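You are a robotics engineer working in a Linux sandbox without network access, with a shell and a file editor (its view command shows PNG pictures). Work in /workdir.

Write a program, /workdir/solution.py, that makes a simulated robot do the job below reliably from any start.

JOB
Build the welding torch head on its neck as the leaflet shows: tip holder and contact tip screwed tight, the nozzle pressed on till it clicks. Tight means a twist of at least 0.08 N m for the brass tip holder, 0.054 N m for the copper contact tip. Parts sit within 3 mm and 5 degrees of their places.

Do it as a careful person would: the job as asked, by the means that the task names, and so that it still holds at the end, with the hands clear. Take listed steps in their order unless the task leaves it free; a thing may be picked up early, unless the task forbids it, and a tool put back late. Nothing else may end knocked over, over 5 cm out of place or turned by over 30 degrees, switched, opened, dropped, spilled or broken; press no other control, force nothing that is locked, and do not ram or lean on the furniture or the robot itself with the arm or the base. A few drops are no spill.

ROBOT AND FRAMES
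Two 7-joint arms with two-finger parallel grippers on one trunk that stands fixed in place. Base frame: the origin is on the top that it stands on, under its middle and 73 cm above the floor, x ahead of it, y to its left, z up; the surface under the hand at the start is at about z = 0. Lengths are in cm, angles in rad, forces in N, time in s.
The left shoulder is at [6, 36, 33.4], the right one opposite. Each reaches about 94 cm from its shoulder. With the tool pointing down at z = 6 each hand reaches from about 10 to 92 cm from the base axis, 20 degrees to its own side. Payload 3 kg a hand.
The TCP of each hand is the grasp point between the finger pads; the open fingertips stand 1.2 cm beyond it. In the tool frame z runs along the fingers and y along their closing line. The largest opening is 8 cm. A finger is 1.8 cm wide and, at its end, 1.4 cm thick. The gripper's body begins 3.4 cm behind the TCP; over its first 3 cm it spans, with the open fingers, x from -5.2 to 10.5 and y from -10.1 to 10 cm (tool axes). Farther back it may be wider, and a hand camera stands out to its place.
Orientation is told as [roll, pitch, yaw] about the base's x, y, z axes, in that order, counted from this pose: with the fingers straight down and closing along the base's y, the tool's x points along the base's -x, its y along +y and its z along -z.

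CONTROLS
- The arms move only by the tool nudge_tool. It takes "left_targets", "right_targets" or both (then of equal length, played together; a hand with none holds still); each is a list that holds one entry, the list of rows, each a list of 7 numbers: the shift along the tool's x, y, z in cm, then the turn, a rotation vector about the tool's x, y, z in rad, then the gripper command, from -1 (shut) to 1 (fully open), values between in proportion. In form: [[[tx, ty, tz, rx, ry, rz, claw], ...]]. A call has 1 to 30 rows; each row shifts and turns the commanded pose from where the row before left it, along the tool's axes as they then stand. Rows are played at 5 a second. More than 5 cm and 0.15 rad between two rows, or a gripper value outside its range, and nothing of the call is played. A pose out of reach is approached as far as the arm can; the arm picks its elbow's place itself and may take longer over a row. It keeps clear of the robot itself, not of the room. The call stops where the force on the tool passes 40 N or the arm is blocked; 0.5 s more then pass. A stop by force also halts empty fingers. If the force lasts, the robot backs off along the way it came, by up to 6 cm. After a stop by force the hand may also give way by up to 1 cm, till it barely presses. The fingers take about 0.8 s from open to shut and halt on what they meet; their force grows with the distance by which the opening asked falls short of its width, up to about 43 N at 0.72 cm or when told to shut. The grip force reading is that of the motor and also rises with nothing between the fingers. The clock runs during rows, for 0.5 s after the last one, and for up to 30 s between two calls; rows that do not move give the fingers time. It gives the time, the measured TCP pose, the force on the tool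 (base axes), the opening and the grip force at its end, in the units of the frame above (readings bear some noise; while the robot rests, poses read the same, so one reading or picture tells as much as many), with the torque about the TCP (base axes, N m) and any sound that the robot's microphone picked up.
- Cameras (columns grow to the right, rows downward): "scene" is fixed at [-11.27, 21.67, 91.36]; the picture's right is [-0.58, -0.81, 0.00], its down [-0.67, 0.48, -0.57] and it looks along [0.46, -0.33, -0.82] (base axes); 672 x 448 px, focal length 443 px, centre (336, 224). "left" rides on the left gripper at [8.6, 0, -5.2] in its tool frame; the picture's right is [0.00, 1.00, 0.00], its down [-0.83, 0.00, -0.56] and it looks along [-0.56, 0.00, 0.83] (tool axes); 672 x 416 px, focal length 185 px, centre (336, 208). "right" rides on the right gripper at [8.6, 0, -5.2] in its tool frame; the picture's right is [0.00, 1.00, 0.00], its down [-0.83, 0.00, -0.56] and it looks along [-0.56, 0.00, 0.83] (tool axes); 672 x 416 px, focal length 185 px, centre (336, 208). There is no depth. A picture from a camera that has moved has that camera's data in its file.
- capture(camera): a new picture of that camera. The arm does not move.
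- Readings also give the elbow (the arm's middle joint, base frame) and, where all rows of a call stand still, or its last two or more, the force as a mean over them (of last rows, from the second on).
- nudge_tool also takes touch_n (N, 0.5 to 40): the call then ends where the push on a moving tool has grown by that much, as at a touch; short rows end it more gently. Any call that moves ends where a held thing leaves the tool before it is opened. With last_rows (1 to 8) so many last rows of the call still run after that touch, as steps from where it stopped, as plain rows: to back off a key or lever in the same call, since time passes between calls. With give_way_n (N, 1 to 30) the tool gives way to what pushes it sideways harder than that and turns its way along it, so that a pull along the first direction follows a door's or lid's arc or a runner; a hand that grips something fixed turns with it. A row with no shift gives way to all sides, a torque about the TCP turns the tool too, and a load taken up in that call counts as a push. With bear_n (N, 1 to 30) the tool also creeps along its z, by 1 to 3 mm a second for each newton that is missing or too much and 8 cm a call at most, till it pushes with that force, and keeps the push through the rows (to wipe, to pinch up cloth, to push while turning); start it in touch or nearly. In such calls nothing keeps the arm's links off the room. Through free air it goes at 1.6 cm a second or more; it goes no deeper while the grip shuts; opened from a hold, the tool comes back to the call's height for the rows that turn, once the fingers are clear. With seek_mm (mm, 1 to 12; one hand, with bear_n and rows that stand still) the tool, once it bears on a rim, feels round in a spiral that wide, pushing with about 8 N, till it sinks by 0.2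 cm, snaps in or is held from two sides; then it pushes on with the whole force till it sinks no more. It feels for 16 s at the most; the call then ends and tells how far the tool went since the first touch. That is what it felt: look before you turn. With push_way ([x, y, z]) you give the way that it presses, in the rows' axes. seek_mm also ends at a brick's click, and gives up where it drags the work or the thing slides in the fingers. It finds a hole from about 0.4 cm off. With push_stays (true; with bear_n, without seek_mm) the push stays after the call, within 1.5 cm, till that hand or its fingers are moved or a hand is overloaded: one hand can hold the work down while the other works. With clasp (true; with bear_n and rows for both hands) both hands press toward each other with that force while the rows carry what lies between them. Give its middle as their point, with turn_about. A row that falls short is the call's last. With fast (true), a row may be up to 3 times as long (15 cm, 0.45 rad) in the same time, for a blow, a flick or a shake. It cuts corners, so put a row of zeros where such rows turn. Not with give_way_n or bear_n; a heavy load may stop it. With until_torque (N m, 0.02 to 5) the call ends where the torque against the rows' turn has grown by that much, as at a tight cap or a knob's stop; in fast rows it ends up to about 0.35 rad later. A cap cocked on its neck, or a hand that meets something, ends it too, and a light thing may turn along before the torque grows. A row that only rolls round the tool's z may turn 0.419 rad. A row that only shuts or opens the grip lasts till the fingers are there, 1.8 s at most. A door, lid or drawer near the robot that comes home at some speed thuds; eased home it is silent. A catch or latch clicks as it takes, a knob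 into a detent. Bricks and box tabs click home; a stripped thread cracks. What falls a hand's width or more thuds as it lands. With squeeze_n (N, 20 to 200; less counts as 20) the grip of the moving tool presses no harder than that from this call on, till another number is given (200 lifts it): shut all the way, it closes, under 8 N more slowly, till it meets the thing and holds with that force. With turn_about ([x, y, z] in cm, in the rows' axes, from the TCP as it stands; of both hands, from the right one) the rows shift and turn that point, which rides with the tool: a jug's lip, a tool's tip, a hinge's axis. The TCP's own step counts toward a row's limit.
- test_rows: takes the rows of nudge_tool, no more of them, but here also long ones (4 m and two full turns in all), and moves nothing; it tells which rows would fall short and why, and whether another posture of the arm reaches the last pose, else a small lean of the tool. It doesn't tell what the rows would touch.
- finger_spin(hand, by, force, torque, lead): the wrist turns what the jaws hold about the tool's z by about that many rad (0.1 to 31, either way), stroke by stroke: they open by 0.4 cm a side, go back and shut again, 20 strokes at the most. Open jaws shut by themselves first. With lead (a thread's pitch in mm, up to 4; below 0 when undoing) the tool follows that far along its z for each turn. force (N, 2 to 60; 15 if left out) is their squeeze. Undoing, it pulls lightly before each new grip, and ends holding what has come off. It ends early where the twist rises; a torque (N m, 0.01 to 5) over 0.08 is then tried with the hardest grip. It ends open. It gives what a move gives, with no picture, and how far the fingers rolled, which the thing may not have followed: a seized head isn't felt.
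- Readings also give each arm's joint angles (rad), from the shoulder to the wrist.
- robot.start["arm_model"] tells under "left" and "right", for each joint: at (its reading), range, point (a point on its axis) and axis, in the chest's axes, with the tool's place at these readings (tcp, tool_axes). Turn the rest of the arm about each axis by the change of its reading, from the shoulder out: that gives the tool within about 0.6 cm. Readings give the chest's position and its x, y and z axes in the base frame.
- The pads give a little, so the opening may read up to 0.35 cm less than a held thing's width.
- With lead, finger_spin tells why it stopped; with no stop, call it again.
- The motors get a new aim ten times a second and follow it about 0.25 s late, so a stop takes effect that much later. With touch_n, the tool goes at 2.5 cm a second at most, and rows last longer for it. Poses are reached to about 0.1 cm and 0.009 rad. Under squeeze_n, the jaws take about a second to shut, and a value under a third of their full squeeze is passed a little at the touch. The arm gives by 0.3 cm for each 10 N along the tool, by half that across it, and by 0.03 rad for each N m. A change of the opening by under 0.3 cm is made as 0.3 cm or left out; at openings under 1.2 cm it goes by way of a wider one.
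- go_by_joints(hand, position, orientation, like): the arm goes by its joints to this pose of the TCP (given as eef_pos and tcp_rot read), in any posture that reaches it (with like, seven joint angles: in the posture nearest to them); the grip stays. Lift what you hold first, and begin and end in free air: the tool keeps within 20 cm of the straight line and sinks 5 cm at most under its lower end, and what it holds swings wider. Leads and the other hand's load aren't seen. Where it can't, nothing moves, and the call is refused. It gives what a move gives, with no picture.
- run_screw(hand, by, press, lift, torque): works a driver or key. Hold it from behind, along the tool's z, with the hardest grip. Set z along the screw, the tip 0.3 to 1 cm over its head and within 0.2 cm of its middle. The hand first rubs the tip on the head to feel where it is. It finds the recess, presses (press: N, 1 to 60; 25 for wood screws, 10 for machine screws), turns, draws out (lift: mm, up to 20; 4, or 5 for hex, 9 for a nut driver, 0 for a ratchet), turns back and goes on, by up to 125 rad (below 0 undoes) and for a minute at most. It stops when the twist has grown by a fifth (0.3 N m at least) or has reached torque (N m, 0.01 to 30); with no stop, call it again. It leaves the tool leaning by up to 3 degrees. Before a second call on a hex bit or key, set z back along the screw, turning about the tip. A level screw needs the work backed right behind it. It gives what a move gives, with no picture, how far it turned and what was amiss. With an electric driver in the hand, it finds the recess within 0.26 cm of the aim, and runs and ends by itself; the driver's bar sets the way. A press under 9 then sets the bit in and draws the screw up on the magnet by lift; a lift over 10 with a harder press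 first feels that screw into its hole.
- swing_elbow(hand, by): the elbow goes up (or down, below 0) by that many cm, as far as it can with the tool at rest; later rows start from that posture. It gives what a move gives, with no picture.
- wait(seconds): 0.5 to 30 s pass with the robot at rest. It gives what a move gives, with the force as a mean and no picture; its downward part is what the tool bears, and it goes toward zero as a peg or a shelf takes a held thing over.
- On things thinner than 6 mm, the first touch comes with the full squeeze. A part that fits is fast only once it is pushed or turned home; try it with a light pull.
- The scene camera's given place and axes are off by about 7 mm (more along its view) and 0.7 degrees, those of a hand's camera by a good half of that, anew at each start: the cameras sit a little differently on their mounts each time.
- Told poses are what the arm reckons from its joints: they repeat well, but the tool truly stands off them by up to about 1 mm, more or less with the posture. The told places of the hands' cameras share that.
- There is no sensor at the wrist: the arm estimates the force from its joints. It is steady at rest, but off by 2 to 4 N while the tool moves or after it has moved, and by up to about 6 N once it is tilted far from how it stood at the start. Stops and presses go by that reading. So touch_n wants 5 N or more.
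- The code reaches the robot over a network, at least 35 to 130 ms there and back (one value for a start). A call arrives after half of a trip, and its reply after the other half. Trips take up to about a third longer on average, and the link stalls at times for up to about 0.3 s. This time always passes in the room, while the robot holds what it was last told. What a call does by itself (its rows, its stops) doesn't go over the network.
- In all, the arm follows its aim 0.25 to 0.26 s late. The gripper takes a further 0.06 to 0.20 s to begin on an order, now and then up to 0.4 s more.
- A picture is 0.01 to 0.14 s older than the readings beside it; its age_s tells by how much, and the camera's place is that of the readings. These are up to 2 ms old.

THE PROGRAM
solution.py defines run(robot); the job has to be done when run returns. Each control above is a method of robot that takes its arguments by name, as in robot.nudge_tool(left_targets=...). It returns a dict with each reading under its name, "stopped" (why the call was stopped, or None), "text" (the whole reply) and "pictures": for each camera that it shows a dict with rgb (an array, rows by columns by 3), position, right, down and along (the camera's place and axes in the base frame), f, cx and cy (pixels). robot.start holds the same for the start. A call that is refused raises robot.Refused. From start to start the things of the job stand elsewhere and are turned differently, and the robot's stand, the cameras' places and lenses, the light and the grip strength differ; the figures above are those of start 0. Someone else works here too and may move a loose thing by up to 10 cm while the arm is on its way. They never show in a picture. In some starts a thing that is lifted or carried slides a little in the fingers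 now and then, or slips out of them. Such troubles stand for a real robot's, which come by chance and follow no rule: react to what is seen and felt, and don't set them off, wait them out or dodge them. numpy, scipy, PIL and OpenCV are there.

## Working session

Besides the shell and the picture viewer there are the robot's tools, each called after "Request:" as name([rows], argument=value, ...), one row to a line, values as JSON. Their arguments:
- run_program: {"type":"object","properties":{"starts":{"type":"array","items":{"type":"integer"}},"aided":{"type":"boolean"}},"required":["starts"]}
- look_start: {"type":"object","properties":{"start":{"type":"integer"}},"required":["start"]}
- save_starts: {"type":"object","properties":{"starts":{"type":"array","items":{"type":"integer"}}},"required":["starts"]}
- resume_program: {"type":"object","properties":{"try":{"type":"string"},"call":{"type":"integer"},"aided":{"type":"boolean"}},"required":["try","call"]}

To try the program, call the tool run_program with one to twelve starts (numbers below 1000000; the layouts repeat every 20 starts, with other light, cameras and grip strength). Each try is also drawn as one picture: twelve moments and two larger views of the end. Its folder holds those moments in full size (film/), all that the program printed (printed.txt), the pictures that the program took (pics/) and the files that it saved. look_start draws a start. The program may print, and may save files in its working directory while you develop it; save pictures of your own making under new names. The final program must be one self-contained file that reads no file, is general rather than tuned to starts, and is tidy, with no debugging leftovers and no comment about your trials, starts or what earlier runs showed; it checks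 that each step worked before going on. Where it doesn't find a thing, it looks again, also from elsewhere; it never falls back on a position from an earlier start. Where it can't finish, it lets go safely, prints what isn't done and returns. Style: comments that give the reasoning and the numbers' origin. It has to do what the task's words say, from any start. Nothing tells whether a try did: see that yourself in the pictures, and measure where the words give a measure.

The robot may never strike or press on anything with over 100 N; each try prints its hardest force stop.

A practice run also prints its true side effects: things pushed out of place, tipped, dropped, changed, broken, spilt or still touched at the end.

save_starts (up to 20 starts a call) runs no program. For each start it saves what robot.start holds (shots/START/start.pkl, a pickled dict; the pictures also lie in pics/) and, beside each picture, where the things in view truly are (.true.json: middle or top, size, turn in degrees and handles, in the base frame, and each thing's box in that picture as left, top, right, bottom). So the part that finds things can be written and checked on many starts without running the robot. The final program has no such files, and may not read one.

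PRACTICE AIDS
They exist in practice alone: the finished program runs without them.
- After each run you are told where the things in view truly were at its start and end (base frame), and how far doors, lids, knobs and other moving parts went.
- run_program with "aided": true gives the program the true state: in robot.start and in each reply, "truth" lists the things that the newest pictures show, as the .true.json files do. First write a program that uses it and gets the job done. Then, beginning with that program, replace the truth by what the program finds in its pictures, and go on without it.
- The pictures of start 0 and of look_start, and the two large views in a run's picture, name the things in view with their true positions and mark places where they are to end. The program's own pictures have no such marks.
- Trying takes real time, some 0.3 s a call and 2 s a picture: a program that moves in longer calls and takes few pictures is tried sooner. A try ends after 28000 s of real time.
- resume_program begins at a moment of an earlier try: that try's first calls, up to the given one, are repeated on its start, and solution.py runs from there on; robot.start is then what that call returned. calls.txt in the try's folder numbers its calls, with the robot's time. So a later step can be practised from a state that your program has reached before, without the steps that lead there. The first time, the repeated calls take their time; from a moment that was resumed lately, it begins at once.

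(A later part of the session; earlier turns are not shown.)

```bash
cd /workdir && wc -l src/*.py dev/tap.py && cat src/10_basics.py src/20_camera.py
```

```text
   55 src/10_basics.py
  159 src/20_camera.py
  194 src/30_parts.py
   64 src/40_joints.py
  269 src/45_room.py
  190 src/50_arm.py
  124 src/55_grasps.py
   84 src/60_sight.py
  378 src/70_job.py
   73 dev/tap.py
 1590 total
from typing import NamedTuple

import cv2
import numpy as np
from scipy import ndimage
from scipy.optimize import least_squares
from scipy.spatial.transform import Rotation

UP = np.array([0.0, 0.0, 1.0])
TOOL_DOWN = np.diag([-1.0, 1.0, -1.0])  # the tool's axes at roll = pitch = yaw = 0


def unit(v):
    return v / np.linalg.norm(v, axis=-1, keepdims=True)


def turn(rotvec):
    return Rotation.from_rotvec(rotvec).as_matrix()


def rotvec_of(R):
    return Rotation.from_matrix(R).as_rotvec()


def angle_between(A, B):
    return np.linalg.norm(rotvec_of(A.T @ B))


def bend(a, b):
    """The shortest turn from direction a to direction b."""
    normal = np.cross(a, b)
    return turn(unit(normal + 1e-12) * np.arctan2(np.linalg.norm(normal), a @ b))


def heading(angle):
    return np.array([np.cos(angle), np.sin(angle), 0.0])


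def frame(z, x):
    """Axes with this z, and an x as near as can be to the one given."""
    z = unit(np.asarray(z, float))
    x = unit(x - z * np.dot(x, z))
    return np.column_stack([x, np.cross(z, x), z])


def down(yaw):
    """The tool pointing straight down; its camera then looks toward heading(yaw)."""
    return frame(-UP, -heading(yaw))


def across(axis):
    """Two unit vectors square to an axis and to each other."""
    F = frame(axis, np.eye(3)[np.argmin(np.abs(axis))])
    return F[:, 0], F[:, 1]


# ---------------------------------------------------------------- cameras

# The hand camera as built, in the tool frame (from the robot's description).
CAMERA_AT = np.array([8.63, 0.0, -5.18])
CAMERA_AXES = frame([-0.5618, 0.0, 0.8273], np.array([0.0, 1.0, 0.0]))


def mounted(error):
    """Place and axes of a hand camera in the tool frame, given how it sits off on its mount."""
    return CAMERA_AT + CAMERA_AXES @ error[:3], CAMERA_AXES @ turn(error[3:6])


def sample(image, pixels):
    """An image's values between pixel centres, which lie at half-integer places."""
    grid = (pixels.reshape(-1, pixels.shape[-2], 2) - 0.5).astype(np.float32)
    found = cv2.remap(image, grid, None, cv2.INTER_LINEAR, borderMode=cv2.BORDER_REPLICATE)
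    return found.reshape(pixels.shape[:-1] + image.shape[2:])


def gripper_boxes(opening):
    """The hand as boxes (low and high corners) in the tool frame, after the robot's description
    and pictures of one hand taken by the other. Its own camera sees the first five."""
    w = opening / 2 - 0.05
    return np.array([
        ((-0.9, w, -0.6), (0.9, w + 1.4, 1.2)), ((-0.9, -w - 1.4, -0.6), (0.9, -w, 1.2)),  # fingertips
        ((-1.1, w + 0.2, -3.4), (1.1, w + 2.7, -0.6)), ((-1.1, -w - 2.7, -3.4), (1.1, -w - 0.2, -0.6)),
        ((-2.1, -10.3, -11), (2.1, 10.3, -3.4)),  # body, which widens toward the wrist
        ((-2.7, -4.5, -11), (2.7, 4.5, -5)), ((-3.2, -4.5, -11), (3.2, 4.5, -7)),
        ((-5.3, -1.7, -8.1), (0, 1.7, -4.3)),  # the box on its back
        ((0, -0.6, -10), (5.5, 0.6, -7.6)), ((5.5, -0.6, -9), (8, 0.6, -6.6)),  # the camera's stalk
        ((7.3, -1.4, -8.5), (10.8, 1.4, -4.7)),  # the camera
        ((-3.3, -10.3, -16), (3.3, 10.3, -10.5)), ((-5.2, -5.2, -30), (5.2, 5.2, -10))])  # wrist


def behind(screen, eye, points):
    """Which points are hidden from the eye by a screen: (place, axes, boxes in that frame)."""
    p, R, boxes = screen
    rays = R.T @ (points - eye).reshape(-1, 3).T + 1e-9
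    low, high = np.moveaxis(boxes - (eye - p) @ R, 1, 0)[..., None] / rays
    enter, leave = np.minimum(low, high).max(1), np.maximum(low, high).min(1)
    return np.any((enter < leave) & (enter < 1) & (leave > 0), 0).reshape(points.shape[:-1])


class View:
    """A picture with the place and axes (right, down, along) of its camera, and the screens
    known to stand in it. `gain` turns the bench's colour into a mid grey."""

    def __init__(self, picture, at, axes, screens=(), gain=1.0):
        self.rgb = (picture["rgb"] * gain).astype(np.float32)
        self.f = picture["f"]
        self.centre = np.array([picture["cx"], picture["cy"]])
        self.at, self.axes, self.screens = at, axes, list(screens)

    def project(self, points):
        local = (points - self.at) @ self.axes
        return local[..., :2] / np.maximum(local[..., 2:], 0.1) * self.f + self.centre

    def inside(self, pixels, margin=2):
        size = np.array(self.rgb.shape[1::-1])
        return np.all((pixels > margin) & (pixels < size - margin), axis=-1)

    def sees(self, points):
        """Which points are in the picture and behind no screen."""
        seen = ((points - self.at) @ self.axes[:, 2] > 1) & self.inside(self.project(points))
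        for screen in self.screens:
            seen &= ~behind(screen, self.at, points)
        return seen

    def unscreened(self):
        """The picture's pixels that show no screen."""
        pixels = np.stack(np.meshgrid(*[np.arange(n) + 0.5 for n in self.rgb.shape[1::-1]]), -1)
        rays = np.dstack([(pixels - self.centre) / self.f, np.ones(pixels.shape[:2])]) @ self.axes.T
        return cv2.erode(np.float32(self.sees(self.at + 100 * rays)), np.ones((9, 9)))

    def normals(self, points, tangents, outward):
        """Picture places of points on an edge, and the edge's normals toward the side `outward`."""
        pixels = self.project(points)
        along = unit(self.project(points + 0.01 * tangents) - pixels + 1e-9)
        normal = along[:, ::-1] * [-1, 1]
        side = np.sum(normal * (self.project(points + 0.01 * outward) - pixels), 1)
        return pixels, normal * np.where(side < 0, -1, 1)[:, None]

    def find_edges(self, pixels, normals, reach, channels, rise):
        """The steepest step within `reach` pixels along each normal, and its steepness.

        `channels` maps colours to the values that matter, `rise` their slopes to the one sought."""
        steps = np.arange(-reach - 2, reach + 2.01, 0.25)
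        line = pixels[:, None] + steps[:, None] * normals[:, None]
        aside = (normals[:, ::-1] * [-1, 1])[:, None]
        profile = sum(sample(self.rgb, line + k * aside) for k in (-1, 0, 1)) / 3
        slope = rise(4 * ndimage.gaussian_filter1d(channels(profile), 3, axis=1, order=1))
        liked = slope * (1 - 0.4 * (steps / reach) ** 2)  # of two like steps, the nearer
        peak = (slope >= np.roll(slope, 1, 1)) & (slope > np.roll(slope, -1, 1)) & (np.abs(steps) <= reach)
        rows, i = np.arange(len(pixels)), np.argmax(np.where(peak, liked, -1e9)[:, 1:-1], 1) + 1
        a, b, c = slope[rows, i - 1], slope[rows, i], slope[rows, i + 1]
        offset = steps[i] + 0.125 * (a - c) / np.minimum(a - 2 * b + c, -1e-6)
        good = peak[rows, i] & self.inside(pixels, reach + 2)
        return pixels + np.where(good, offset, 0)[:, None] * normals, np.where(good, b, 0)


def finger_edges(opening):
    """Sharp edges of the gripper in the tool frame: points, tangents, outward sides, and
    whether the inner side is a black pad. The sizes were measured with a calibrated camera."""
    x, tip, root = 0.822, 1.02, -0.515  # the pad's half width and its two ends
    rows = []
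    for side in (1, -1):
        flip, shift = np.array([1, side, 1]), np.array([0, side * opening / 2, 0])
        for a, b, out, n in (((x, 0.1, tip), (x, 0.7, tip), (0, 0, 1), 5),
                             ((-x, 0.05, root), (-x, 0.6, root), (-1, 0, 0), 5),
                             ((x, 0.92, tip), (x, 0.92, root), (0, 1, 0), 12),
                             ((x, 0.785, root), (-x, 0.785, root), (0, 1, 0), 8)):
            a, b = a * flip + shift, b * flip + shift
            rows += [(a + (b - a) * t, b - a, out * flip, True) for t in np.linspace(0.15, 0.85, n)]
    rows += [((1.677, y, -3.448), (0, 1, 0), (0, 0, 1), False) for y in np.linspace(-7.5, 7.5, 30)]
    return [np.array(column) for column in zip(*rows)]


def calibrate(pictures):
    """How a hand camera sits on its mount, from (picture, opening) pairs of the empty fingers.

    Returns the mount's error and the share of the pads' edges that fit it."""
    # A start from the black pads: their middles give the camera's shift across its view and,
    # by how far apart they look, along it. Only the pads are dark against every background.
    picture, opening = max(pictures, key=lambda pair: pair[1])
    view = View(picture, *mounted(np.zeros(6)))
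    greys = [other["rgb"].mean(2) for other, width in pictures if width > opening - 0.2]
    dark = np.all([grey < 0.55 * np.median(grey[240:350]) for grey in greys], 0).astype(np.float32)
    pads = np.array([[0.0, side * (opening / 2 + 0.4), 0.25] for side in (-1, 1)])
    cover = cv2.blur(dark, (21, 43))
    seen = []
    for u, v in view.project(pads).astype(int):
        window = cover[v - 20:v + 21, u - 20:u + 21]
        seen.append(np.argwhere(window >= 0.98 * window.max()).mean(0)[::-1] + [u - 19.5, v - 19.5])
    shift = least_squares(lambda e: (View(picture, *mounted(np.r_[e, 0, 0, 0])).project(pads) - seen).ravel(),
                          np.zeros(3)).x
    error = np.r_[shift, 0, 0, 0, 0]  # the last is by how much blur moves the pads' edges

    for reach in (6, 4, 2.5, 2):
        found = []
        for picture, opening in pictures:
            points, tangents, outward, pad = finger_edges(opening)
            view = View(picture, *mounted(error))
            pixels, normals = view.normals(points, tangents, outward)
            edges, steep = view.find_edges(pixels, normals, reach, lambda rgb: rgb.mean(2),
                                           lambda slope: np.where(pad[:, None], slope, np.abs(slope)))
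            keep = steep > 3
            found.append((picture, points[keep], edges[keep], normals[keep], pad[keep]))

        def misses(e):
            return [np.sum((View(pic, *mounted(e)).project(p) - edge) * n, 1) + e[6] * pad
                    for pic, p, edge, n, pad in found]

        # The mount is stated to be good to some 0.25 cm and 0.005 rad an axis; edges to 0.3 px.
        error = least_squares(lambda e: np.concatenate(misses(e) + [0.3 * e / ([0.5] * 3 + [0.005] * 3 + [0.3])]),
                              error, loss="cauchy", f_scale=0.3, x_scale=[1, 1, 1, 0.1, 0.1, 0.1, 10]).x
    fitting = sum(np.sum(np.abs(m[f[4]]) < 0.6) for m, f in zip(misses(error), found))
    return error[:6], fitting / (len(pictures) * np.sum(pad))
```

```bash
cd /workdir && cat src/50_arm.py src/55_grasps.py
```

```text
# ---------------------------------------------------------------- moving an arm

class Trouble(Exception):
    """A step went wrong, in a way that a fresh attempt may mend."""


TRAVEL_Z = 21.0  # over the finished head (13.3) with 5 cm of nozzle out of the fingers
HIGH_Z = 35.0    # over the leaflets (26.5), also where a move by joints sinks its 5 cm
# At rest the hand is high out to its own side, and the shoulder's housing, which stands out
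# along the second joint's axis, is turned away from the work. The way there leads through a
# tucked posture, so that the hand doesn't swing out toward the wall.
REST = np.array([-1.75, 0.1, 1.3, 1.9, -0.1, 1.28, -0.5])
TUCKED = np.array([-0.5, -0.5, 0.0, 2.35, 0.0, 1.28, -0.5])
SQUEEZE = (25, 40)  # N on the small parts, and on the long, heavy nozzle


class Arm:
    """One arm with its gripper and camera."""

    def __init__(self, cell, hand):
        self.cell, self.hand = cell, hand
        self.joints = Joints(cell.robot.start, hand)
        self.side = np.sign(self.joints.shoulder[1])
        self.claw = 1.0
        self.mount, self.gain = None, None  # the camera's calibration
        self.neck = None  # where this arm's own readings put the neck
        self.held = None  # the Solid between the fingers, in the tool frame
        self.unreached = []  # poses that it has failed to get to

    def read(self, name):
        return np.array(self.cell.reply[f"{self.hand}_{name}"], float)

    @property
    def p(self):
        return self.read("eef_pos")

    @property
    def R(self):
        return Rotation.from_euler("xyz", self.read("tcp_rot")).as_matrix() @ TOOL_DOWN

    @property
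    def opening(self):
        return float(self.read("opening"))

    @property
    def resting(self):
        return np.abs(self.read("joint angles") - REST).max() < 0.4

    def call(self, control, **arguments):
        """Run a control, keep its readings, and return why it stopped, if it did."""
        self.cell.reply = getattr(self.cell.robot, control)(**arguments)
        return self.cell.reply["stopped"]

    def play(self, rows, **options):
        for i in range(0, len(rows), 30):
            chunk = [[*map(float, row), self.claw] for row in rows[i:i + 30]]
            stopped = self.call("nudge_tool", **{f"{self.hand}_targets": [chunk]}, **options)
            if stopped:
                return stopped
        return None

    def rows(self, p, R, step):
        """Rows of equal length along the straight line to a pose."""
        shift, twist = p - self.p, rotvec_of(self.R.T @ R)
        n = int(np.ceil(max(np.linalg.norm(shift) / step, np.linalg.norm(twist) / 0.12, 1)))
        return [np.r_[shift @ self.R @ turn(twist * i / n), twist] / n for i in range(n)]

    def move(self, p, R=None, **options):
        """Go straight to a pose through free air; three still rows let the arm settle."""
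        R = self.R if R is None else R
        stopped = self.play(self.rows(p, R, 3.0) + [np.zeros(6)] * 3, **options)
        self.check_hold()
        if stopped or np.linalg.norm(self.p - p) > 0.4 or angle_between(self.R, R) > 0.04:
            raise Trouble(f"the {self.hand} hand did not get where it was sent")

    def feel(self, p, R=None, force=7.0):
        """Go slowly toward a pose until something pushes back; true if it did.

        The force estimate wanders by up to 4 N on the move, so 7 N is a sure touch."""
        R = self.R if R is None else R
        return bool(self.play(self.rows(p, R, 0.3) + [np.zeros(6)] * 2, touch_n=force))

    def rise(self, z):
        if self.p[2] < z - 1:
            self.move(np.r_[self.p[:2], z])

    def jump(self, p, R, postures):
        """Go by joints in the first of these postures whose way is clear; true if there was one."""
        now = self.read("joint angles")
        for q in postures:
            way = self.joints.forward(now + np.linspace(0, 1, 17)[:, None] * (q - now))[:2]
            if not self.is_clear(zip(*way)):
                continue
            try:
                stopped = self.call("go_by_joints", hand=self.hand, position=p.tolist(), like=q.tolist(),
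                                    orientation=Rotation.from_matrix(R @ TOOL_DOWN).as_euler("xyz").tolist())
            except self.cell.robot.Refused:
                continue
            self.check_hold()
            if stopped:
                raise Trouble(f"the {self.hand} arm was stopped on its way")
            return True
        return False

    def take_posture(self, q):
        (p,), (R,), _, _ = self.joints.forward(q[None])
        for z in (TRAVEL_Z, HIGH_Z):
            self.rise(z)
            if self.jump(p, R, [q]):
                return
        self.move(p, R)

    def rest(self):
        """Out of the other arm's way and out of its pictures."""
        if not self.resting:
            self.take_posture(TUCKED)
            self.take_posture(REST)

    def postures(self, p, R, then):
        """The postures for a pose from which the arm can go on to the pose `then`."""
        postures = np.array(self.joints.postures(p, R, self.read("joint angles")))
        return list(postures[self.joints.solve(*then, postures, None)[1]]) if len(postures) else []

    def reaches(self, p, R):
        return (not any(np.linalg.norm(p - q) < 8 and angle_between(R, S) < 0.4 for q, S in self.unreached)
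                and bool(self.postures(np.r_[p[:2], max(p[2], TRAVEL_Z)], R, (p, R))))

    def travel(self, p, R, then=None):
        """Go up, across and down to a pose, in a posture that also suits the pose `then`."""
        if self.resting:
            self.take_posture(TUCKED)
        self.unreached.append((p, R))
        if not self.is_near(p, R):
            for z in (TRAVEL_Z, HIGH_Z):
                over = np.r_[p[:2], max(p[2], z)]
                self.rise(z)
                if self.jump(over, R, self.postures(over, R, then or (p, R))):
                    break
            else:
                self.move(over, R)
        self.move(p, R)
        self.unreached.pop()

    def is_near(self, p, R):
        """Whether a short straight move through free air leads to a pose."""
        twist = rotvec_of(self.R.T @ R)
        if np.linalg.norm(p - self.p) > 12 or np.linalg.norm(twist) > 0.6:
            return False
        return self.is_clear([(self.p + t * (p - self.p), self.R @ turn(t * twist)) for t in np.linspace(0, 1, 9)])

    def is_clear(self, way):
        """Whether a way keeps 2 cm from everything, or about as much as its ends do."""
        room = [self.cell.room.clearance(*pose, self.opening, self.held) for pose in way]
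        return min(room) >= min(2.0, room[0] - 0.3, room[-1] - 0.3)

    def set_opening(self, width):
        self.claw = float(np.clip(width / 4 - 1, -1, 1))
        self.play([np.zeros(6)])

    def grip(self, solid):
        """Shut on a part, which the pads then centre and turn parallel to themselves."""
        shape, local = solid.shape, solid.into(self.p, self.R)
        endwise = abs(local.axis[1]) > 0.85
        self.claw = -1.0
        self.play([np.zeros(6)], squeeze_n=SQUEEZE[shape is NOZZLE])
        # The pads give, so the opening reads up to 0.35 cm short.
        if not -0.45 < self.opening - (shape.length if endwise else 2 * shape.radius) < 0.2:
            raise Trouble(f"the fingers did not close on the {shape.name}")
        self.held = Solid(shape, local.at * [1, 0, 1], unit(local.axis * ([0, 1, 0] if endwise else [1, 0, 1])))

    def let_go(self, spare=1.6):
        self.held = None
        self.set_opening(self.opening + spare)

    def check_hold(self):
        """Shut fingers close further once the part has left them."""
        if self.held and self.opening < 0.5:
            name, self.held = self.held.shape.name, None
            raise Trouble(f"the {name} slipped out of the fingers")

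    def picture(self):
        return self.cell.robot.capture(camera=self.hand)["pictures"][self.hand]

    def look(self):
        """A picture from the settled arm, with the camera placed by its own calibration."""
        at, axes = mounted(self.mount)
        hands = [(arm.p, arm.R, gripper_boxes(arm.opening)[:5 if arm is self else None]) for arm in self.cell.arms]
        return View(self.picture(), self.p + self.R @ at, self.R @ axes, hands + self.cell.room.screens(), self.gain)


# ---------------------------------------------------------------- choosing a grasp

class Grasp(NamedTuple):
    """A pose and an opening for the fingers, and what it is good for: "fit" (the part can go
    straight onto the neck), "pass" (to the other hand), "shift" (to a free place on the bench),
    "topple" (the part stands on its head) or "rake" (one finger draws it out of a corner)."""
    purpose: str
    p: np.ndarray
    R: np.ndarray
    opening: float
    cost: float


FINGER_GAP = 0.13  # under the fingertips, which reach 1.2 cm beyond the TCP and are 1.8 cm wide
RAKE_WAY = 7.0


def standing(solid):
    return abs(solid.axis[2]) > 0.85


def off_bench(grasp):
    sunk = FINGER_GAP - extent(grasp.p, grasp.R, gripper_boxes(grasp.opening)[:2])[0][2]
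    return grasp._replace(p=grasp.p + UP * max(sunk, 0))


def grasps_from_above(solid):
    """A standing part by its upper end; in a tight place with the hand leaning, or higher up."""
    shape, upright = solid.shape, solid.axis[2] > 0
    height, up = (shape.top_grip, solid.axis) if upright else (shape.length - shape.top_grip, -solid.axis)
    for pitch, higher, yaw in grid(np.radians([0, 10, -10, 20, -20, 30]), [0, 0.4], np.radians(np.arange(0, 360, 15))):
        R = frame(-up, -heading(yaw)) @ turn([0, pitch, 0])
        # The pads' lower ends, 0.7 cm beyond the TCP, stay on the part's axis.
        p = solid.point(height) - 0.7 * (up + R[:, 2]) + higher * up
        yield off_bench(Grasp("fit" if upright else "topple", p, R, 2 * shape.radius + 1.4, 4 * abs(pitch) + 2 * higher))


def side_grasp(solid, purpose, height, opening, skew=0.0, pitch=0.0, cost=0.0):
    """Over the point that far up a lying part. Without skew, the camera is at its bottom end."""
    over = unit(UP - solid.axis * solid.axis[2])
    R = turn(skew * over) @ frame(-over, -solid.axis) @ turn([0, pitch, 0])
    reach = 1.2 * np.cos(pitch) + 0.9 * abs(np.sin(pitch))
    p = solid.point(height) + over * max(reach + FINGER_GAP - solid.shape.radius, 0)
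    return off_bench(Grasp(purpose, p, R, opening, cost))


def passing_grasps(solid):
    for lying in (solid, solid.flipped())[:1 + solid.shape.reversible]:
        for spare, cost in ((1.6, 0.0), (1.0, 0.5)):
            yield side_grasp(lying, "pass", solid.shape.low_grip, 2 * solid.shape.radius + spare, cost=cost)


def shifting_grasps(solid):
    """Any hold on a lying part. One that is askew turns the part as the fingers close."""
    length, width = solid.shape.length, 2 * solid.shape.radius
    for pitch, flip in grid(np.radians([0, -10, 10, -20, 20, 30, 40]), [0, np.pi]):
        for share, skew in grid([0.5, 0.3, 0.7, 0.15, 0.85], np.radians([0, -12, 12, -24, 24])):
            yield side_grasp(solid, "shift", share * length, width + 1.0 + 2.2 * abs(skew), skew + flip, pitch,
                             abs(pitch) + 2 * abs(skew) + 2 * abs(share - 0.5))
        if length < 4:  # end to end
            yield side_grasp(solid, "shift", length / 2, length + 1.0, np.pi / 2 + flip, pitch, abs(pitch) + 0.7)


def raking_grasps(solid):
    """Wide open, with one finger just behind the part; the hand then moves the other one's way."""
    for pitch, skew in grid(np.radians([0, -10, 10, 20]), np.radians(np.arange(0, 360, 10))):
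        behind_part = solid.shape.radius + solid.shape.length / 2 * abs(np.sin(skew)) + 0.3
        for share, side in grid([0.5, 0.75, 0.25, 0.95, 0.05], [-1, 1]):
            grasp = side_grasp(solid, "rake", share * solid.shape.length, 8.0, skew, pitch,
                               abs(pitch) + abs(np.sin(skew)) + 2 * abs(share - 0.5))
            yield grasp._replace(p=grasp.p + side * (4 - behind_part) * grasp.R[:, 1])


def rake_way(solid, grasp):
    along = unit(grasp.R[:, 1] * [1, 1, 0])
    return RAKE_WAY * along * np.sign((grasp.p - solid.at) @ along)


def clear_grasps(solid, room):
    """Grasps at which the hand touches nothing else: the most useful kind first, and within a
    kind the easiest and roomiest."""
    obstacles = room.obstacles(solid.at, solid.shape)
    for kind in [grasps_from_above] if standing(solid) else [passing_grasps, shifting_grasps, raking_grasps]:
        rated = []
        for grasp in kind(solid):
            way = np.linspace(0, rake_way(solid, grasp), 8) if grasp.purpose == "rake" else np.zeros((1, 3))
            gap = 1.5
            for step in way:
                gap = min(gap, clearance(grasp.p + step, grasp.R, gripper_boxes(grasp.opening), obstacles))
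                if gap < 0.05:
                    break
            else:
                rated.append(grasp._replace(cost=grasp.cost - gap))
        yield from sorted(rated, key=lambda grasp: grasp.cost)


def follow(grasp, old, new):
    """A grasp moved level with the part, when a closer look has placed that better."""
    R = np.eye(3) if standing(old) else bend(unit(old.axis * [1, 1, 0]), unit(new.axis * [1, 1, 0]))
    return grasp._replace(p=np.r_[(new.at + R @ (grasp.p - old.at))[:2], grasp.p[2]], R=R @ grasp.R)


def free_places(held, room):
    """Poses at which a held part rests on the open bench, with room to take it from either end."""
    # The hand leans so that the part lies level or stands; on its head it is left to topple.
    pitch = -((np.arctan2(held.axis[0], held.axis[2]) + np.pi / 4) % (np.pi / 2) - np.pi / 4)
    if abs(held.axis[1]) > 0.85:
        pitch = 0.0
    elif held.axis[2] > 0.7 and not held.shape.reversible:
        pitch = 0.7
    lean = turn([0, np.clip(pitch, -0.35, 0.7), 0])
    height = -balls_of(held.out_of(np.zeros(3), TOOL_DOWN @ lean))[:, 2].min()
    places = grid(np.arange(16, 33, 2.0), np.arange(-24, 25, 2.0), [0.0])
    places = places[cells_at(ndimage.binary_erosion(room.open_bench, iterations=20), places) > 0.5]
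    things = room.obstacles(np.array([24, 0, 0]), held.shape)
    space = [min(np.linalg.norm((things[:, :3] - place)[:, :2], axis=1).min(), 9) - 0.1 * abs(place[1]) for place in places]
    for place in places[np.argsort(space)[::-1]]:
        for yaw in (np.pi / 2, -np.pi / 2, 0.0):
            R = down(yaw) @ lean
            pose = off_bench(Grasp("shift", place - R @ held.at * [1, 1, 0] + height * UP, R, 6.0, 0.0))
            if all(clearance(pose.p, S, gripper_boxes(6.0), things) > 1.5 for S in (R, turn(np.pi * UP) @ R)):
                yield pose.p, R
```

```bash
cd /workdir && cat src/60_sight.py src/70_job.py
```

```text
# ---------------------------------------------------------------- close looks

def viewpoints(solid, room):
    """Poses of the open hand from which its camera sees all of a part, the nearest first."""
    along = 0.0 if standing(solid) else np.arctan2(solid.axis[1], solid.axis[0])
    for z, short, yaw in grid([5, 8, 11, 15, 20], [1, -3], along + np.radians([0, 180, 90, -90, 45, -45, 135, -135])):
        p, R = solid.at + z * UP - short * heading(yaw), down(yaw)
        hidden = np.any([behind(screen, p + R @ CAMERA_AT, balls_of(solid)[:, :3]) for screen in room.screens()], 0)
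        if hidden.mean() < 0.1 and room.clearance(p, R, 8.0) > 1.5:
            yield p, R


def shows(view, solid):
    """Whether a picture agrees with a part being there; it does if it shows too little to tell."""
    count = len(solid.edges(view)[0])
    steps = np.linspace(-0.3, 0.3, 7)
    return count < 25 or search([solid], [view], grid(steps, steps, [0.0]), 1.5)[0][0] * (count + 15) / count > 0.45


def wide_bore_votes(solid, views):
    """Above nil if the tip holder's bottom end shows the wide bore, or its top the narrow one.

    A circle between the two bores' radii lies in the dark of the wide one, and on the bright
    face round the narrow one."""
    u, v = across(solid.axis)
    circle = np.array([np.cos(angle) * u + np.sin(angle) * v for angle in np.arange(24) * np.pi / 12])
    votes = 0.0
    for view in views:
        for sign, centre in zip((1, -1), solid.point([0, HOLDER.length])):
            ray = view.at - centre
            facing = -sign * unit(ray) @ solid.axis
            if facing > 0.45 and view.sees(centre + 0.6 * circle).all():
                between, face = (np.median(sample(view.rgb, view.project(centre + r * circle)[None])[..., :2].sum(-1))
                                 for r in (0.38, 0.6))
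                votes += sign * np.clip(np.log(face / between) - 0.25, -0.3, 0.3) * facing * 100 / (ray @ ray)
    return votes


def settle(solid, views):
    """Refit a loose part to close views, the right way round."""
    shape, loosely = solid.shape, [0.2, 0.2, 0.2, 0.1, 0.1, 0.1]
    guesses = [solid, solid.flipped()] if shape in (TIP, NOZZLE) else [solid]
    solid = search([refine(guess, views, np.eye(3), loosely, (5, 3, 2, 1.5))[0] for guess in guesses], views)[0][1]
    # A part that is nearly level or upright on the bench or the plate is exactly so.
    axis = UP * np.sign(solid.axis[2]) if standing(solid) else unit(solid.axis * [1, 1, 0])
    height = shape.length / 2 if standing(solid) else shape.radius
    for floor in (0.0, PLATE):
        if axis @ solid.axis > np.cos(0.2) and abs(solid.at[2] - height - floor) < 0.3:
            resting = Solid(shape, np.r_[solid.at[:2], height + floor], axis)
            solid = refine(resting, views, np.eye(3), [0.2, 0.2, 0.05, 1e-3, 1e-3, 0.1])[0]
    if shape.reversible:
        return solid.flipped() if solid.axis[2] < -0.85 else solid
    return solid.flipped() if shape is HOLDER and wide_bore_votes(solid, views) < 0 else solid


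def refit_held(solid, view, p, R):
    """A held part after a look by the hand that holds it, or None if it doesn't show.

    Between the pads it can only slide and swing. One camera can't tell a slide from a shift
    along the line of sight, so it is taken to have slid the way that its weight pulls."""
    if shows_exactly(view, solid):
        return solid
    fall = unit(R[:, 1] * R[2, 1] - UP)
    swings = [turn(angle * R[:, 1]) for angle in np.arange(-0.5, 0.51, 0.05)]
    guesses = [Solid(solid.shape, p + S @ (solid.at - p), S @ solid.axis) for S in swings]
    score, solid = search(guesses, [view], np.outer(np.arange(-0.3, 1.5, 0.05), fall))[0]
    return refine(solid, [view], frame(fall, R[:, 1]), [1e-3, 0.03, 0.2, 0.05, 1e-3, 1e-3])[0] if score > 0.3 else None


def shows_exactly(view, solid):
    """Whether a part's outline lies within a pixel or so of where it is expected."""
    shifts = np.outer(np.arange(-1.5, 1.51, 0.03), view.axes[:, 1])
    found = search([solid], [view], shifts)[0][1]
    return np.linalg.norm(found.at - solid.at) < 0.08


def height_on_neck(seated, view):
    """How far above its seat a part stands on the neck; None if it doesn't show there."""
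    score, solid = search([seated._replace(at=seated.at + lift * UP) for lift in np.arange(-0.3, 3.0, 0.05)],
                          [view], grid([-0.05, 0, 0.05], [-0.05, 0, 0.05], [0.0]))[0]
    solid = refine(solid, [view], np.eye(3), [0.02, 0.02, 0.2, 1e-3, 1e-3, 1e-3])[0]
    return solid.at[2] - seated.at[2] if score > 0.35 else None


# ---------------------------------------------------------------- the job

NADIR = frame([-0.56, 0, -0.83], np.array([-1.0, 0, 0]))  # the hand's camera looks straight down
MEETING = np.array([36.0, 0, 22])  # both hands reach it leaning 45 degrees, clear of the finished head
# How far above its seat a part comes to rest when it is merely set on: a screw on its first
# thread, the nozzle on its spring.
STANDS_PROUD = {RING: 0.0, HOLDER: 0.5, DIFFUSER: 0.0, TIP: 0.45, NOZZLE: 1.05}
THREADS = {HOLDER: (1.25, 0.08), TIP: (1.0, 0.054)}  # the pitch in mm, and the twist that counts as tight


class Cell:
    """The robot at its bench."""

    def __init__(self, robot):
        self.robot, self.reply = robot, robot.start
        self.room = Room()
        self.arms = [Arm(self, hand) for hand in ("left", "right")]
        self.surveys = 0

    def other(self, arm):
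        return self.arms[arm is self.arms[0]]

    def go(self, arm, p, R, then=None):
        """One arm works at a time; the other makes way."""
        self.other(arm).rest()
        arm.travel(p, R, then)

    def arm_for(self, p, R):
        """The arm that reaches a pose, by choice the one that is half stretched there."""
        arms = sorted(self.arms, key=lambda arm: abs(np.linalg.norm((p - arm.joints.shoulder)[:2]) - 50))
        return next((arm for arm in arms if arm.reaches(p, R)), None)

    # -------- getting to know the bench

    def withdraw(self):
        """The hands start out over the leaflets, too near the wall to swing round."""
        for arm in self.arms:
            arm.play(arm.rows(np.r_[min(arm.p[0], 42), arm.p[1], HIGH_Z], arm.R, 3.0) + [np.zeros(6)] * 2)
        for arm in sorted(self.arms, key=lambda arm: -arm.side * arm.p[1]):
            arm.rest()

    def lookouts(self, arm):
        """Three poses high over the bench; each survey has other ones."""
        shift = np.array([(0, 0, 0), (-4, 9, 0), (-1, -9, 2)][self.surveys % 3])
        return [((place + shift) * [1, arm.side, 1], R)
                for place, R in (([24.0, -10, 30], NADIR), ([41.0, 4, 30], NADIR), ([38.0, 16, 30], down(0)))]

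    def calibrate_camera(self, arm):
        """The fingers at three openings, and against two backgrounds, are the camera's target."""
        first, second, _ = self.lookouts(arm)
        self.go(arm, *first)
        pictures = []
        for opening in (1.2, 4.0, 8.0):
            arm.set_opening(opening)
            pictures.append((arm.picture(), arm.opening))
        arm.move(*second)
        mount, share = calibrate(pictures + [(arm.picture(), arm.opening)])
        if share < 0.75:
            raise Trouble(f"the {arm.hand} camera does not show its fingers clearly")
        bench = pictures[-1][0]["rgb"][100:260, 150:520].reshape(-1, 3)
        arm.mount, arm.gain = mount, 128 / np.median(bench, 0)

    def survey(self, shapes):
        """Look over the whole bench with both cameras, and find these parts on it."""
        views, room = [], self.room
        try:
            for arm in sorted(self.arms, key=lambda arm: arm.resting):
                if arm.mount is None:
                    self.calibrate_camera(arm)
                for k, (p, R) in enumerate(self.lookouts(arm)):
                    if k == 0:
                        self.go(arm, p, R)
                        arm.set_opening(8.0)
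                    else:
                        arm.move(p, R)
                    views.append(arm.look())
        finally:
            self.surveys += 1
        if not room.neck:
            if not room.survey(views):
                raise Trouble("the neck or the leaflet does not show")
            for view in views:
                view.screens += room.screens()
        room.locate(shapes, views)

    def at_neck(self, arm, height, swing=0.0):
        """The hand straight over the neck, turned so that its wrist is at ease."""
        return (arm.neck or self.room.neck).point(height - NECK.seat), down(swing - 0.5 * arm.side)

    def measure_neck(self, arm):
        """An arm's readings are off by up to 1 mm, so each measures the neck for itself, in the
        posture in which it will work there. Views from three sides also give the height."""
        views = []
        self.go(arm, *self.at_neck(arm, 13.0))
        arm.set_opening(8.0)
        for swing in (-1.2, 1.2, 0.0):
            arm.move(*self.at_neck(arm, 13.0, swing))
            views.append(arm.look())
        steps = np.linspace(-0.4, 0.4, 9)
        score, neck = search([self.room.neck], views, grid(steps, steps, steps / 2))[0]
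        if score < 0.4:
            raise Trouble("the neck does not show from close by")
        arm.neck = refine(neck, views, np.eye(3), [0.2, 0.2, 0.1, 1e-3, 1e-3, 1e-3])[0]

    def prepare(self):
        if not self.room.neck:
            self.withdraw()
            self.survey(PARTS)
        for arm in sorted(self.arms, key=lambda arm: arm.resting):
            if not arm.neck:
                self.measure_neck(arm)

    # -------- picking a part up

    def lose(self, shape):
        """Someone has moved the part, or something else was taken for it."""
        self.room.doubted[shape].append(self.room.loose.pop(shape).at)
        raise Trouble(f"the {shape.name} is not where it was seen")

    def inspect(self, shape):
        """Find a part and look at it closely from two sides; returns the views."""
        room, views = self.room, []
        if shape not in room.loose:
            self.survey([shape])
        if shape not in room.loose:
            raise Trouble(f"the {shape.name} does not show")
        for p, R in viewpoints(room.loose[shape], room):
            arm = all(view.axes[:, 0] @ R[:, 1] < 0.1 for view in views) and self.arm_for(p, R)
            if arm:
                self.go(arm, p, R)
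                arm.set_opening(8.0)
                views.append(arm.look())
                if len(views) == 2:
                    break
        if not views:
            self.lose(shape)
        score, solid = best_resting_pose(shape, room.loose[shape].at * [1, 1, 0], views, 0.9, 2.5)
        if score < 0.45 or not shows(views[-1], solid):
            self.lose(shape)
        room.loose[shape] = settle(solid, views)
        return views

    def look_again(self, arm, shape, views):
        """One more look at a loose part, which someone may have moved meanwhile."""
        views.append(arm.look())
        if not shows(views[-1], self.room.loose[shape]):
            self.lose(shape)
        self.room.loose[shape] = settle(self.room.loose[shape], views)
        return self.room.loose[shape]

    def choose_grasp(self, solid):
        for grasp in clear_grasps(solid, self.room):
            arm = self.arm_for(grasp.p, grasp.R)
            if arm:
                return arm, grasp
        del self.room.loose[solid.shape]
        raise Trouble(f"no hand can get at the {solid.shape.name}")

    def straddle(self, shape, views):
        """Bring open fingers down round a part, looking on the way; returns the arm and its grasp."""
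        for _ in range(4):
            solid = self.room.loose[shape]
            arm, grasp = self.choose_grasp(solid)
            self.go(arm, grasp.p + 3.5 * UP, grasp.R, then=(grasp.p, grasp.R))
            arm.set_opening(grasp.opening)
            seen = self.look_again(arm, shape, views)
            if seen.axis @ solid.axis < 0.9 or np.linalg.norm(seen.at - solid.at) > 0.25:
                continue
            solid, grasp = seen, follow(grasp, solid, seen)
            arm.move(grasp.p + 3.0 * UP, grasp.R)
            if arm.feel(grasp.p, grasp.R) and arm.p[2] > grasp.p[2] + 0.25:
                arm.unreached.append((grasp.p, grasp.R))
                raise Trouble(f"something is in the fingers' way at the {shape.name}")
            seen = self.look_again(arm, shape, views)
            if seen.axis @ solid.axis > 0.9:
                grasp = follow(grasp, solid, seen)
                arm.move(grasp.p, grasp.R)
                return arm, grasp
        self.lose(shape)

    def pick(self, shape):
        """Take a part off the bench; returns the arm, and what its grasp is good for."""
        arm, grasp = self.straddle(shape, self.inspect(shape))
        solid = self.room.loose.pop(shape)
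        if grasp.purpose == "rake":
            arm.feel(grasp.p + rake_way(solid, grasp))
        else:
            arm.grip(solid)
        arm.rise(TRAVEL_Z)
        return arm, grasp.purpose

    def set_down(self, arm):
        """Put what a hand holds on a free part of the bench."""
        pose = next((pose for pose in free_places(arm.held, self.room) if arm.reaches(*pose)), None)
        if not pose:
            raise Trouble("there is no free place on the bench")
        self.go(arm, pose[0] + 2.5 * UP, pose[1], then=pose)
        arm.feel(*pose)
        arm.check_hold()
        solid = arm.held.out_of(arm.p, arm.R)
        arm.let_go()
        self.room.loose[solid.shape] = solid
        arm.move(arm.p + (4 + solid.at[2]) * UP)

    def move_aside(self, shape):
        arm, _ = self.pick(shape)
        if arm.held:
            self.set_down(arm)

    def check_grip(self, arm):
        """See how the part sits in the fingers now; returns it in the base frame."""
        solid = refit_held(arm.held.out_of(arm.p, arm.R), arm.look(), arm.p, arm.R)
        if not solid:
            raise Trouble(f"the {arm.held.shape.name} has shifted in the fingers")
        arm.held = solid.into(arm.p, arm.R)
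        return solid

    def hand_over(self, giver):
        """A part that lay is held across the fingers. The other hand takes it by its top end,
        at right angles to the first, and so has it along its own axis; returns that hand."""
        taker, shape = self.other(giver), giver.held.shape
        giver.travel(MEETING, frame([0, -giver.side, -1], np.array([0, giver.side, -1.0])))
        solid, views = self.check_grip(giver), []
        # The taker's fingertips stay 0.2 cm short of the side of the giver's fingers.
        height = max(shape.top_grip, (giver.p - solid.point(0)) @ solid.axis + 2.3)
        if solid.axis @ -giver.R[:, 0] < np.cos(0.15) or height > shape.length + 0.85:
            raise Trouble(f"the {shape.name} sits badly in the fingers")
        self.room.loose[shape] = solid
        taker.set_opening(2 * shape.radius + 2.0)
        steps = np.linspace(-0.4, 0.4, 9)
        for offset in ([-3, 0, -6], [0, 0, -3], [0, 0, 0]):
            R = frame(-solid.axis, giver.R[:, 2])
            if views:
                taker.move(solid.point(height) + R @ offset, R)
            else:
                taker.travel(solid.point(height) + R @ offset, R, then=(solid.point(height), R))
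            views.append(taker.look())
            score, solid = search([solid], views, grid(steps, steps, [0.0]) @ taker.R.T)[0]
            solid = refine(solid, views, giver.R, [0.15, 0.15, 0.15, 1e-3, 0.03, 0.01])[0]
            if score < 0.35 or (shape is HOLDER and wide_bore_votes(solid, views) < -0.05):
                raise Trouble(f"the {shape.name} does not show its top end to the other hand")
        taker.move(solid.point(height), frame(-solid.axis, giver.R[:, 2]))
        taker.grip(solid)
        giver.let_go()
        giver.move(giver.p - 7 * giver.R[:, 2])
        giver.rest()
        del self.room.loose[shape]
        return taker

    def fetch(self, shape):
        """Get a part into a hand by its top end; returns that arm."""
        for _ in range(4):
            arm, purpose = self.pick(shape)
            if purpose in ("fit", "pass"):
                return self.hand_over(arm) if purpose == "pass" else arm
            if arm.held:
                self.set_down(arm)
        raise Trouble(f"the {shape.name} won't lie so that it can be taken")

    # -------- fitting it

    def put_on(self, arm):
        """Lower the held part onto the neck as far as it goes by itself, and let go."""
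        shape = arm.held.shape
        above, rest = self.room.top + 0.8, shape.seat + STANDS_PROUD[shape]

        def pose(bottom):
            p, R = self.at_neck(arm, bottom)
            R = R @ bend(arm.held.axis, -UP)
            return p - R @ arm.held.point(0), R

        self.go(arm, *pose(above + 1.2), then=pose(rest))
        self.check_grip(arm)
        arm.move(*pose(above))
        arm.move(*pose(above))
        arm.feel(*pose(rest - 0.2))
        arm.check_hold()
        if arm.p[2] > pose(rest)[0][2] + 0.15:
            arm.play([np.zeros(6)] * 5, bear_n=8, seek_mm=4, push_way=(-arm.held.axis).tolist())
            arm.check_hold()
        if arm.p[2] > pose(rest)[0][2] + 0.15:
            raise Trouble(f"the {shape.name} caught on a rim")
        arm.let_go()

    def take_hold(self, arm, shape, height):
        """Open fingers round the part on the neck, centred on it."""
        self.go(arm, *self.at_neck(arm, height + 2.5))
        arm.set_opening(2 * shape.radius + 1.0)
        arm.move(*self.at_neck(arm, height + 2.5))
        arm.feel(*self.at_neck(arm, height))

    def screw(self, arm, shape, gap):
        """Run a part down its thread and tighten it; true if the wrist felt it tight."""
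        pitch, tight = THREADS[shape]
        self.take_hold(arm, shape, shape.seat + gap + shape.length - (0.2 if shape is HOLDER else 0.8))
        for _ in range(4):  # the thread takes four turns, and a call makes two or three
            stopped = arm.call("finger_spin", hand=arm.hand, by=31, force=22, torque=1.5 * tight, lead=pitch)
            if stopped:
                break
        felt = "rose to the torque" in (stopped or "")
        if felt:  # for a margin, twice the twist: the fingers begin to slip not far above that
            arm.call("finger_spin", hand=arm.hand, by=1.0, force=30, torque=2 * tight, lead=pitch)
        arm.let_go()
        return felt

    def press(self, arm, gap):
        """Press the nozzle home; true if it was heard to click."""
        height = NOZZLE.seat + NOZZLE.top_grip
        self.take_hold(arm, NOZZLE, height + gap)
        arm.grip(self.room.on_neck(NOZZLE, arm.neck))
        # It snaps in at about 12 N; the arm gives 0.75 cm under the 25 N that are allowed.
        arm.feel(*self.at_neck(arm, height - 0.9), force=25)
        clicked = bool(self.reply.get("heard"))
        arm.let_go()
        return clicked

    def gap(self, arm, shape):
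        """Look how far above its seat a part stands; None if it isn't on the neck."""
        seated = self.room.on_neck(shape, arm.neck)
        seated = seated._replace(at=seated.at + (arm.neck.at[2] - self.room.on_neck(NECK).at[2]) * UP)
        height = shape.seat + STANDS_PROUD[shape] + shape.length + 2.0
        if np.linalg.norm((arm.p - seated.at)[:2]) < 1:
            arm.move(np.r_[arm.p[:2], max(height, arm.p[2])])
        self.go(arm, *self.at_neck(arm, height))
        arm.set_opening(6.0)
        return height_on_neck(seated, arm.look())

    def fit(self, shape):
        """Each step is chosen by what the neck shows after the one before."""
        arm, gap, fast = None, None, False
        for _ in range(10):
            try:
                if gap is None or gap > STANDS_PROUD[shape] + 0.25:
                    arm, fast = self.fetch(shape), not STANDS_PROUD[shape]
                    self.put_on(arm)
                else:
                    fast = self.press(arm, gap) if shape is NOZZLE else self.screw(arm, shape, gap)
                gap = self.gap(arm, shape)
            except Trouble as trouble:
                self.recover(trouble)
                gap = arm and self.gap(arm, shape)
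            if fast and gap is not None and gap < 0.2:
                self.room.built.append(shape)
                return
        raise Trouble(f"the {shape.name} could not be fitted")

    def recover(self, trouble):
        """Back the hands out the way they came, and put down what they hold."""
        print(f"{trouble}; trying again")
        for arm in sorted(self.arms, key=lambda arm: arm.held is not None):
            if arm.held and arm.opening < 0.5:
                arm.held = None
            if arm.resting:
                continue
            if not arm.held and arm.claw == -1:
                arm.let_go(1.0)
            if arm.held:
                self.room.loose.pop(arm.held.shape, None)
                self.set_down(arm)
            elif arm.p[2] < 30:
                arm.play(arm.rows(arm.p - 5 * arm.R[:, 2], arm.R, 1.0))

    def build(self):
        self.prepare()
        # The growing head would be in the way of a hand that reaches for a part close to the neck.
        for shape, solid in list(self.room.loose.items()):
            if shape is not RING and np.linalg.norm((solid.at - self.room.neck.at)[:2]) < 5:
                self.move_aside(shape)
        for shape in PARTS:
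            self.fit(shape)
        for arm in self.arms:
            arm.rest()


def run(robot):
    Cell(robot).build()
```

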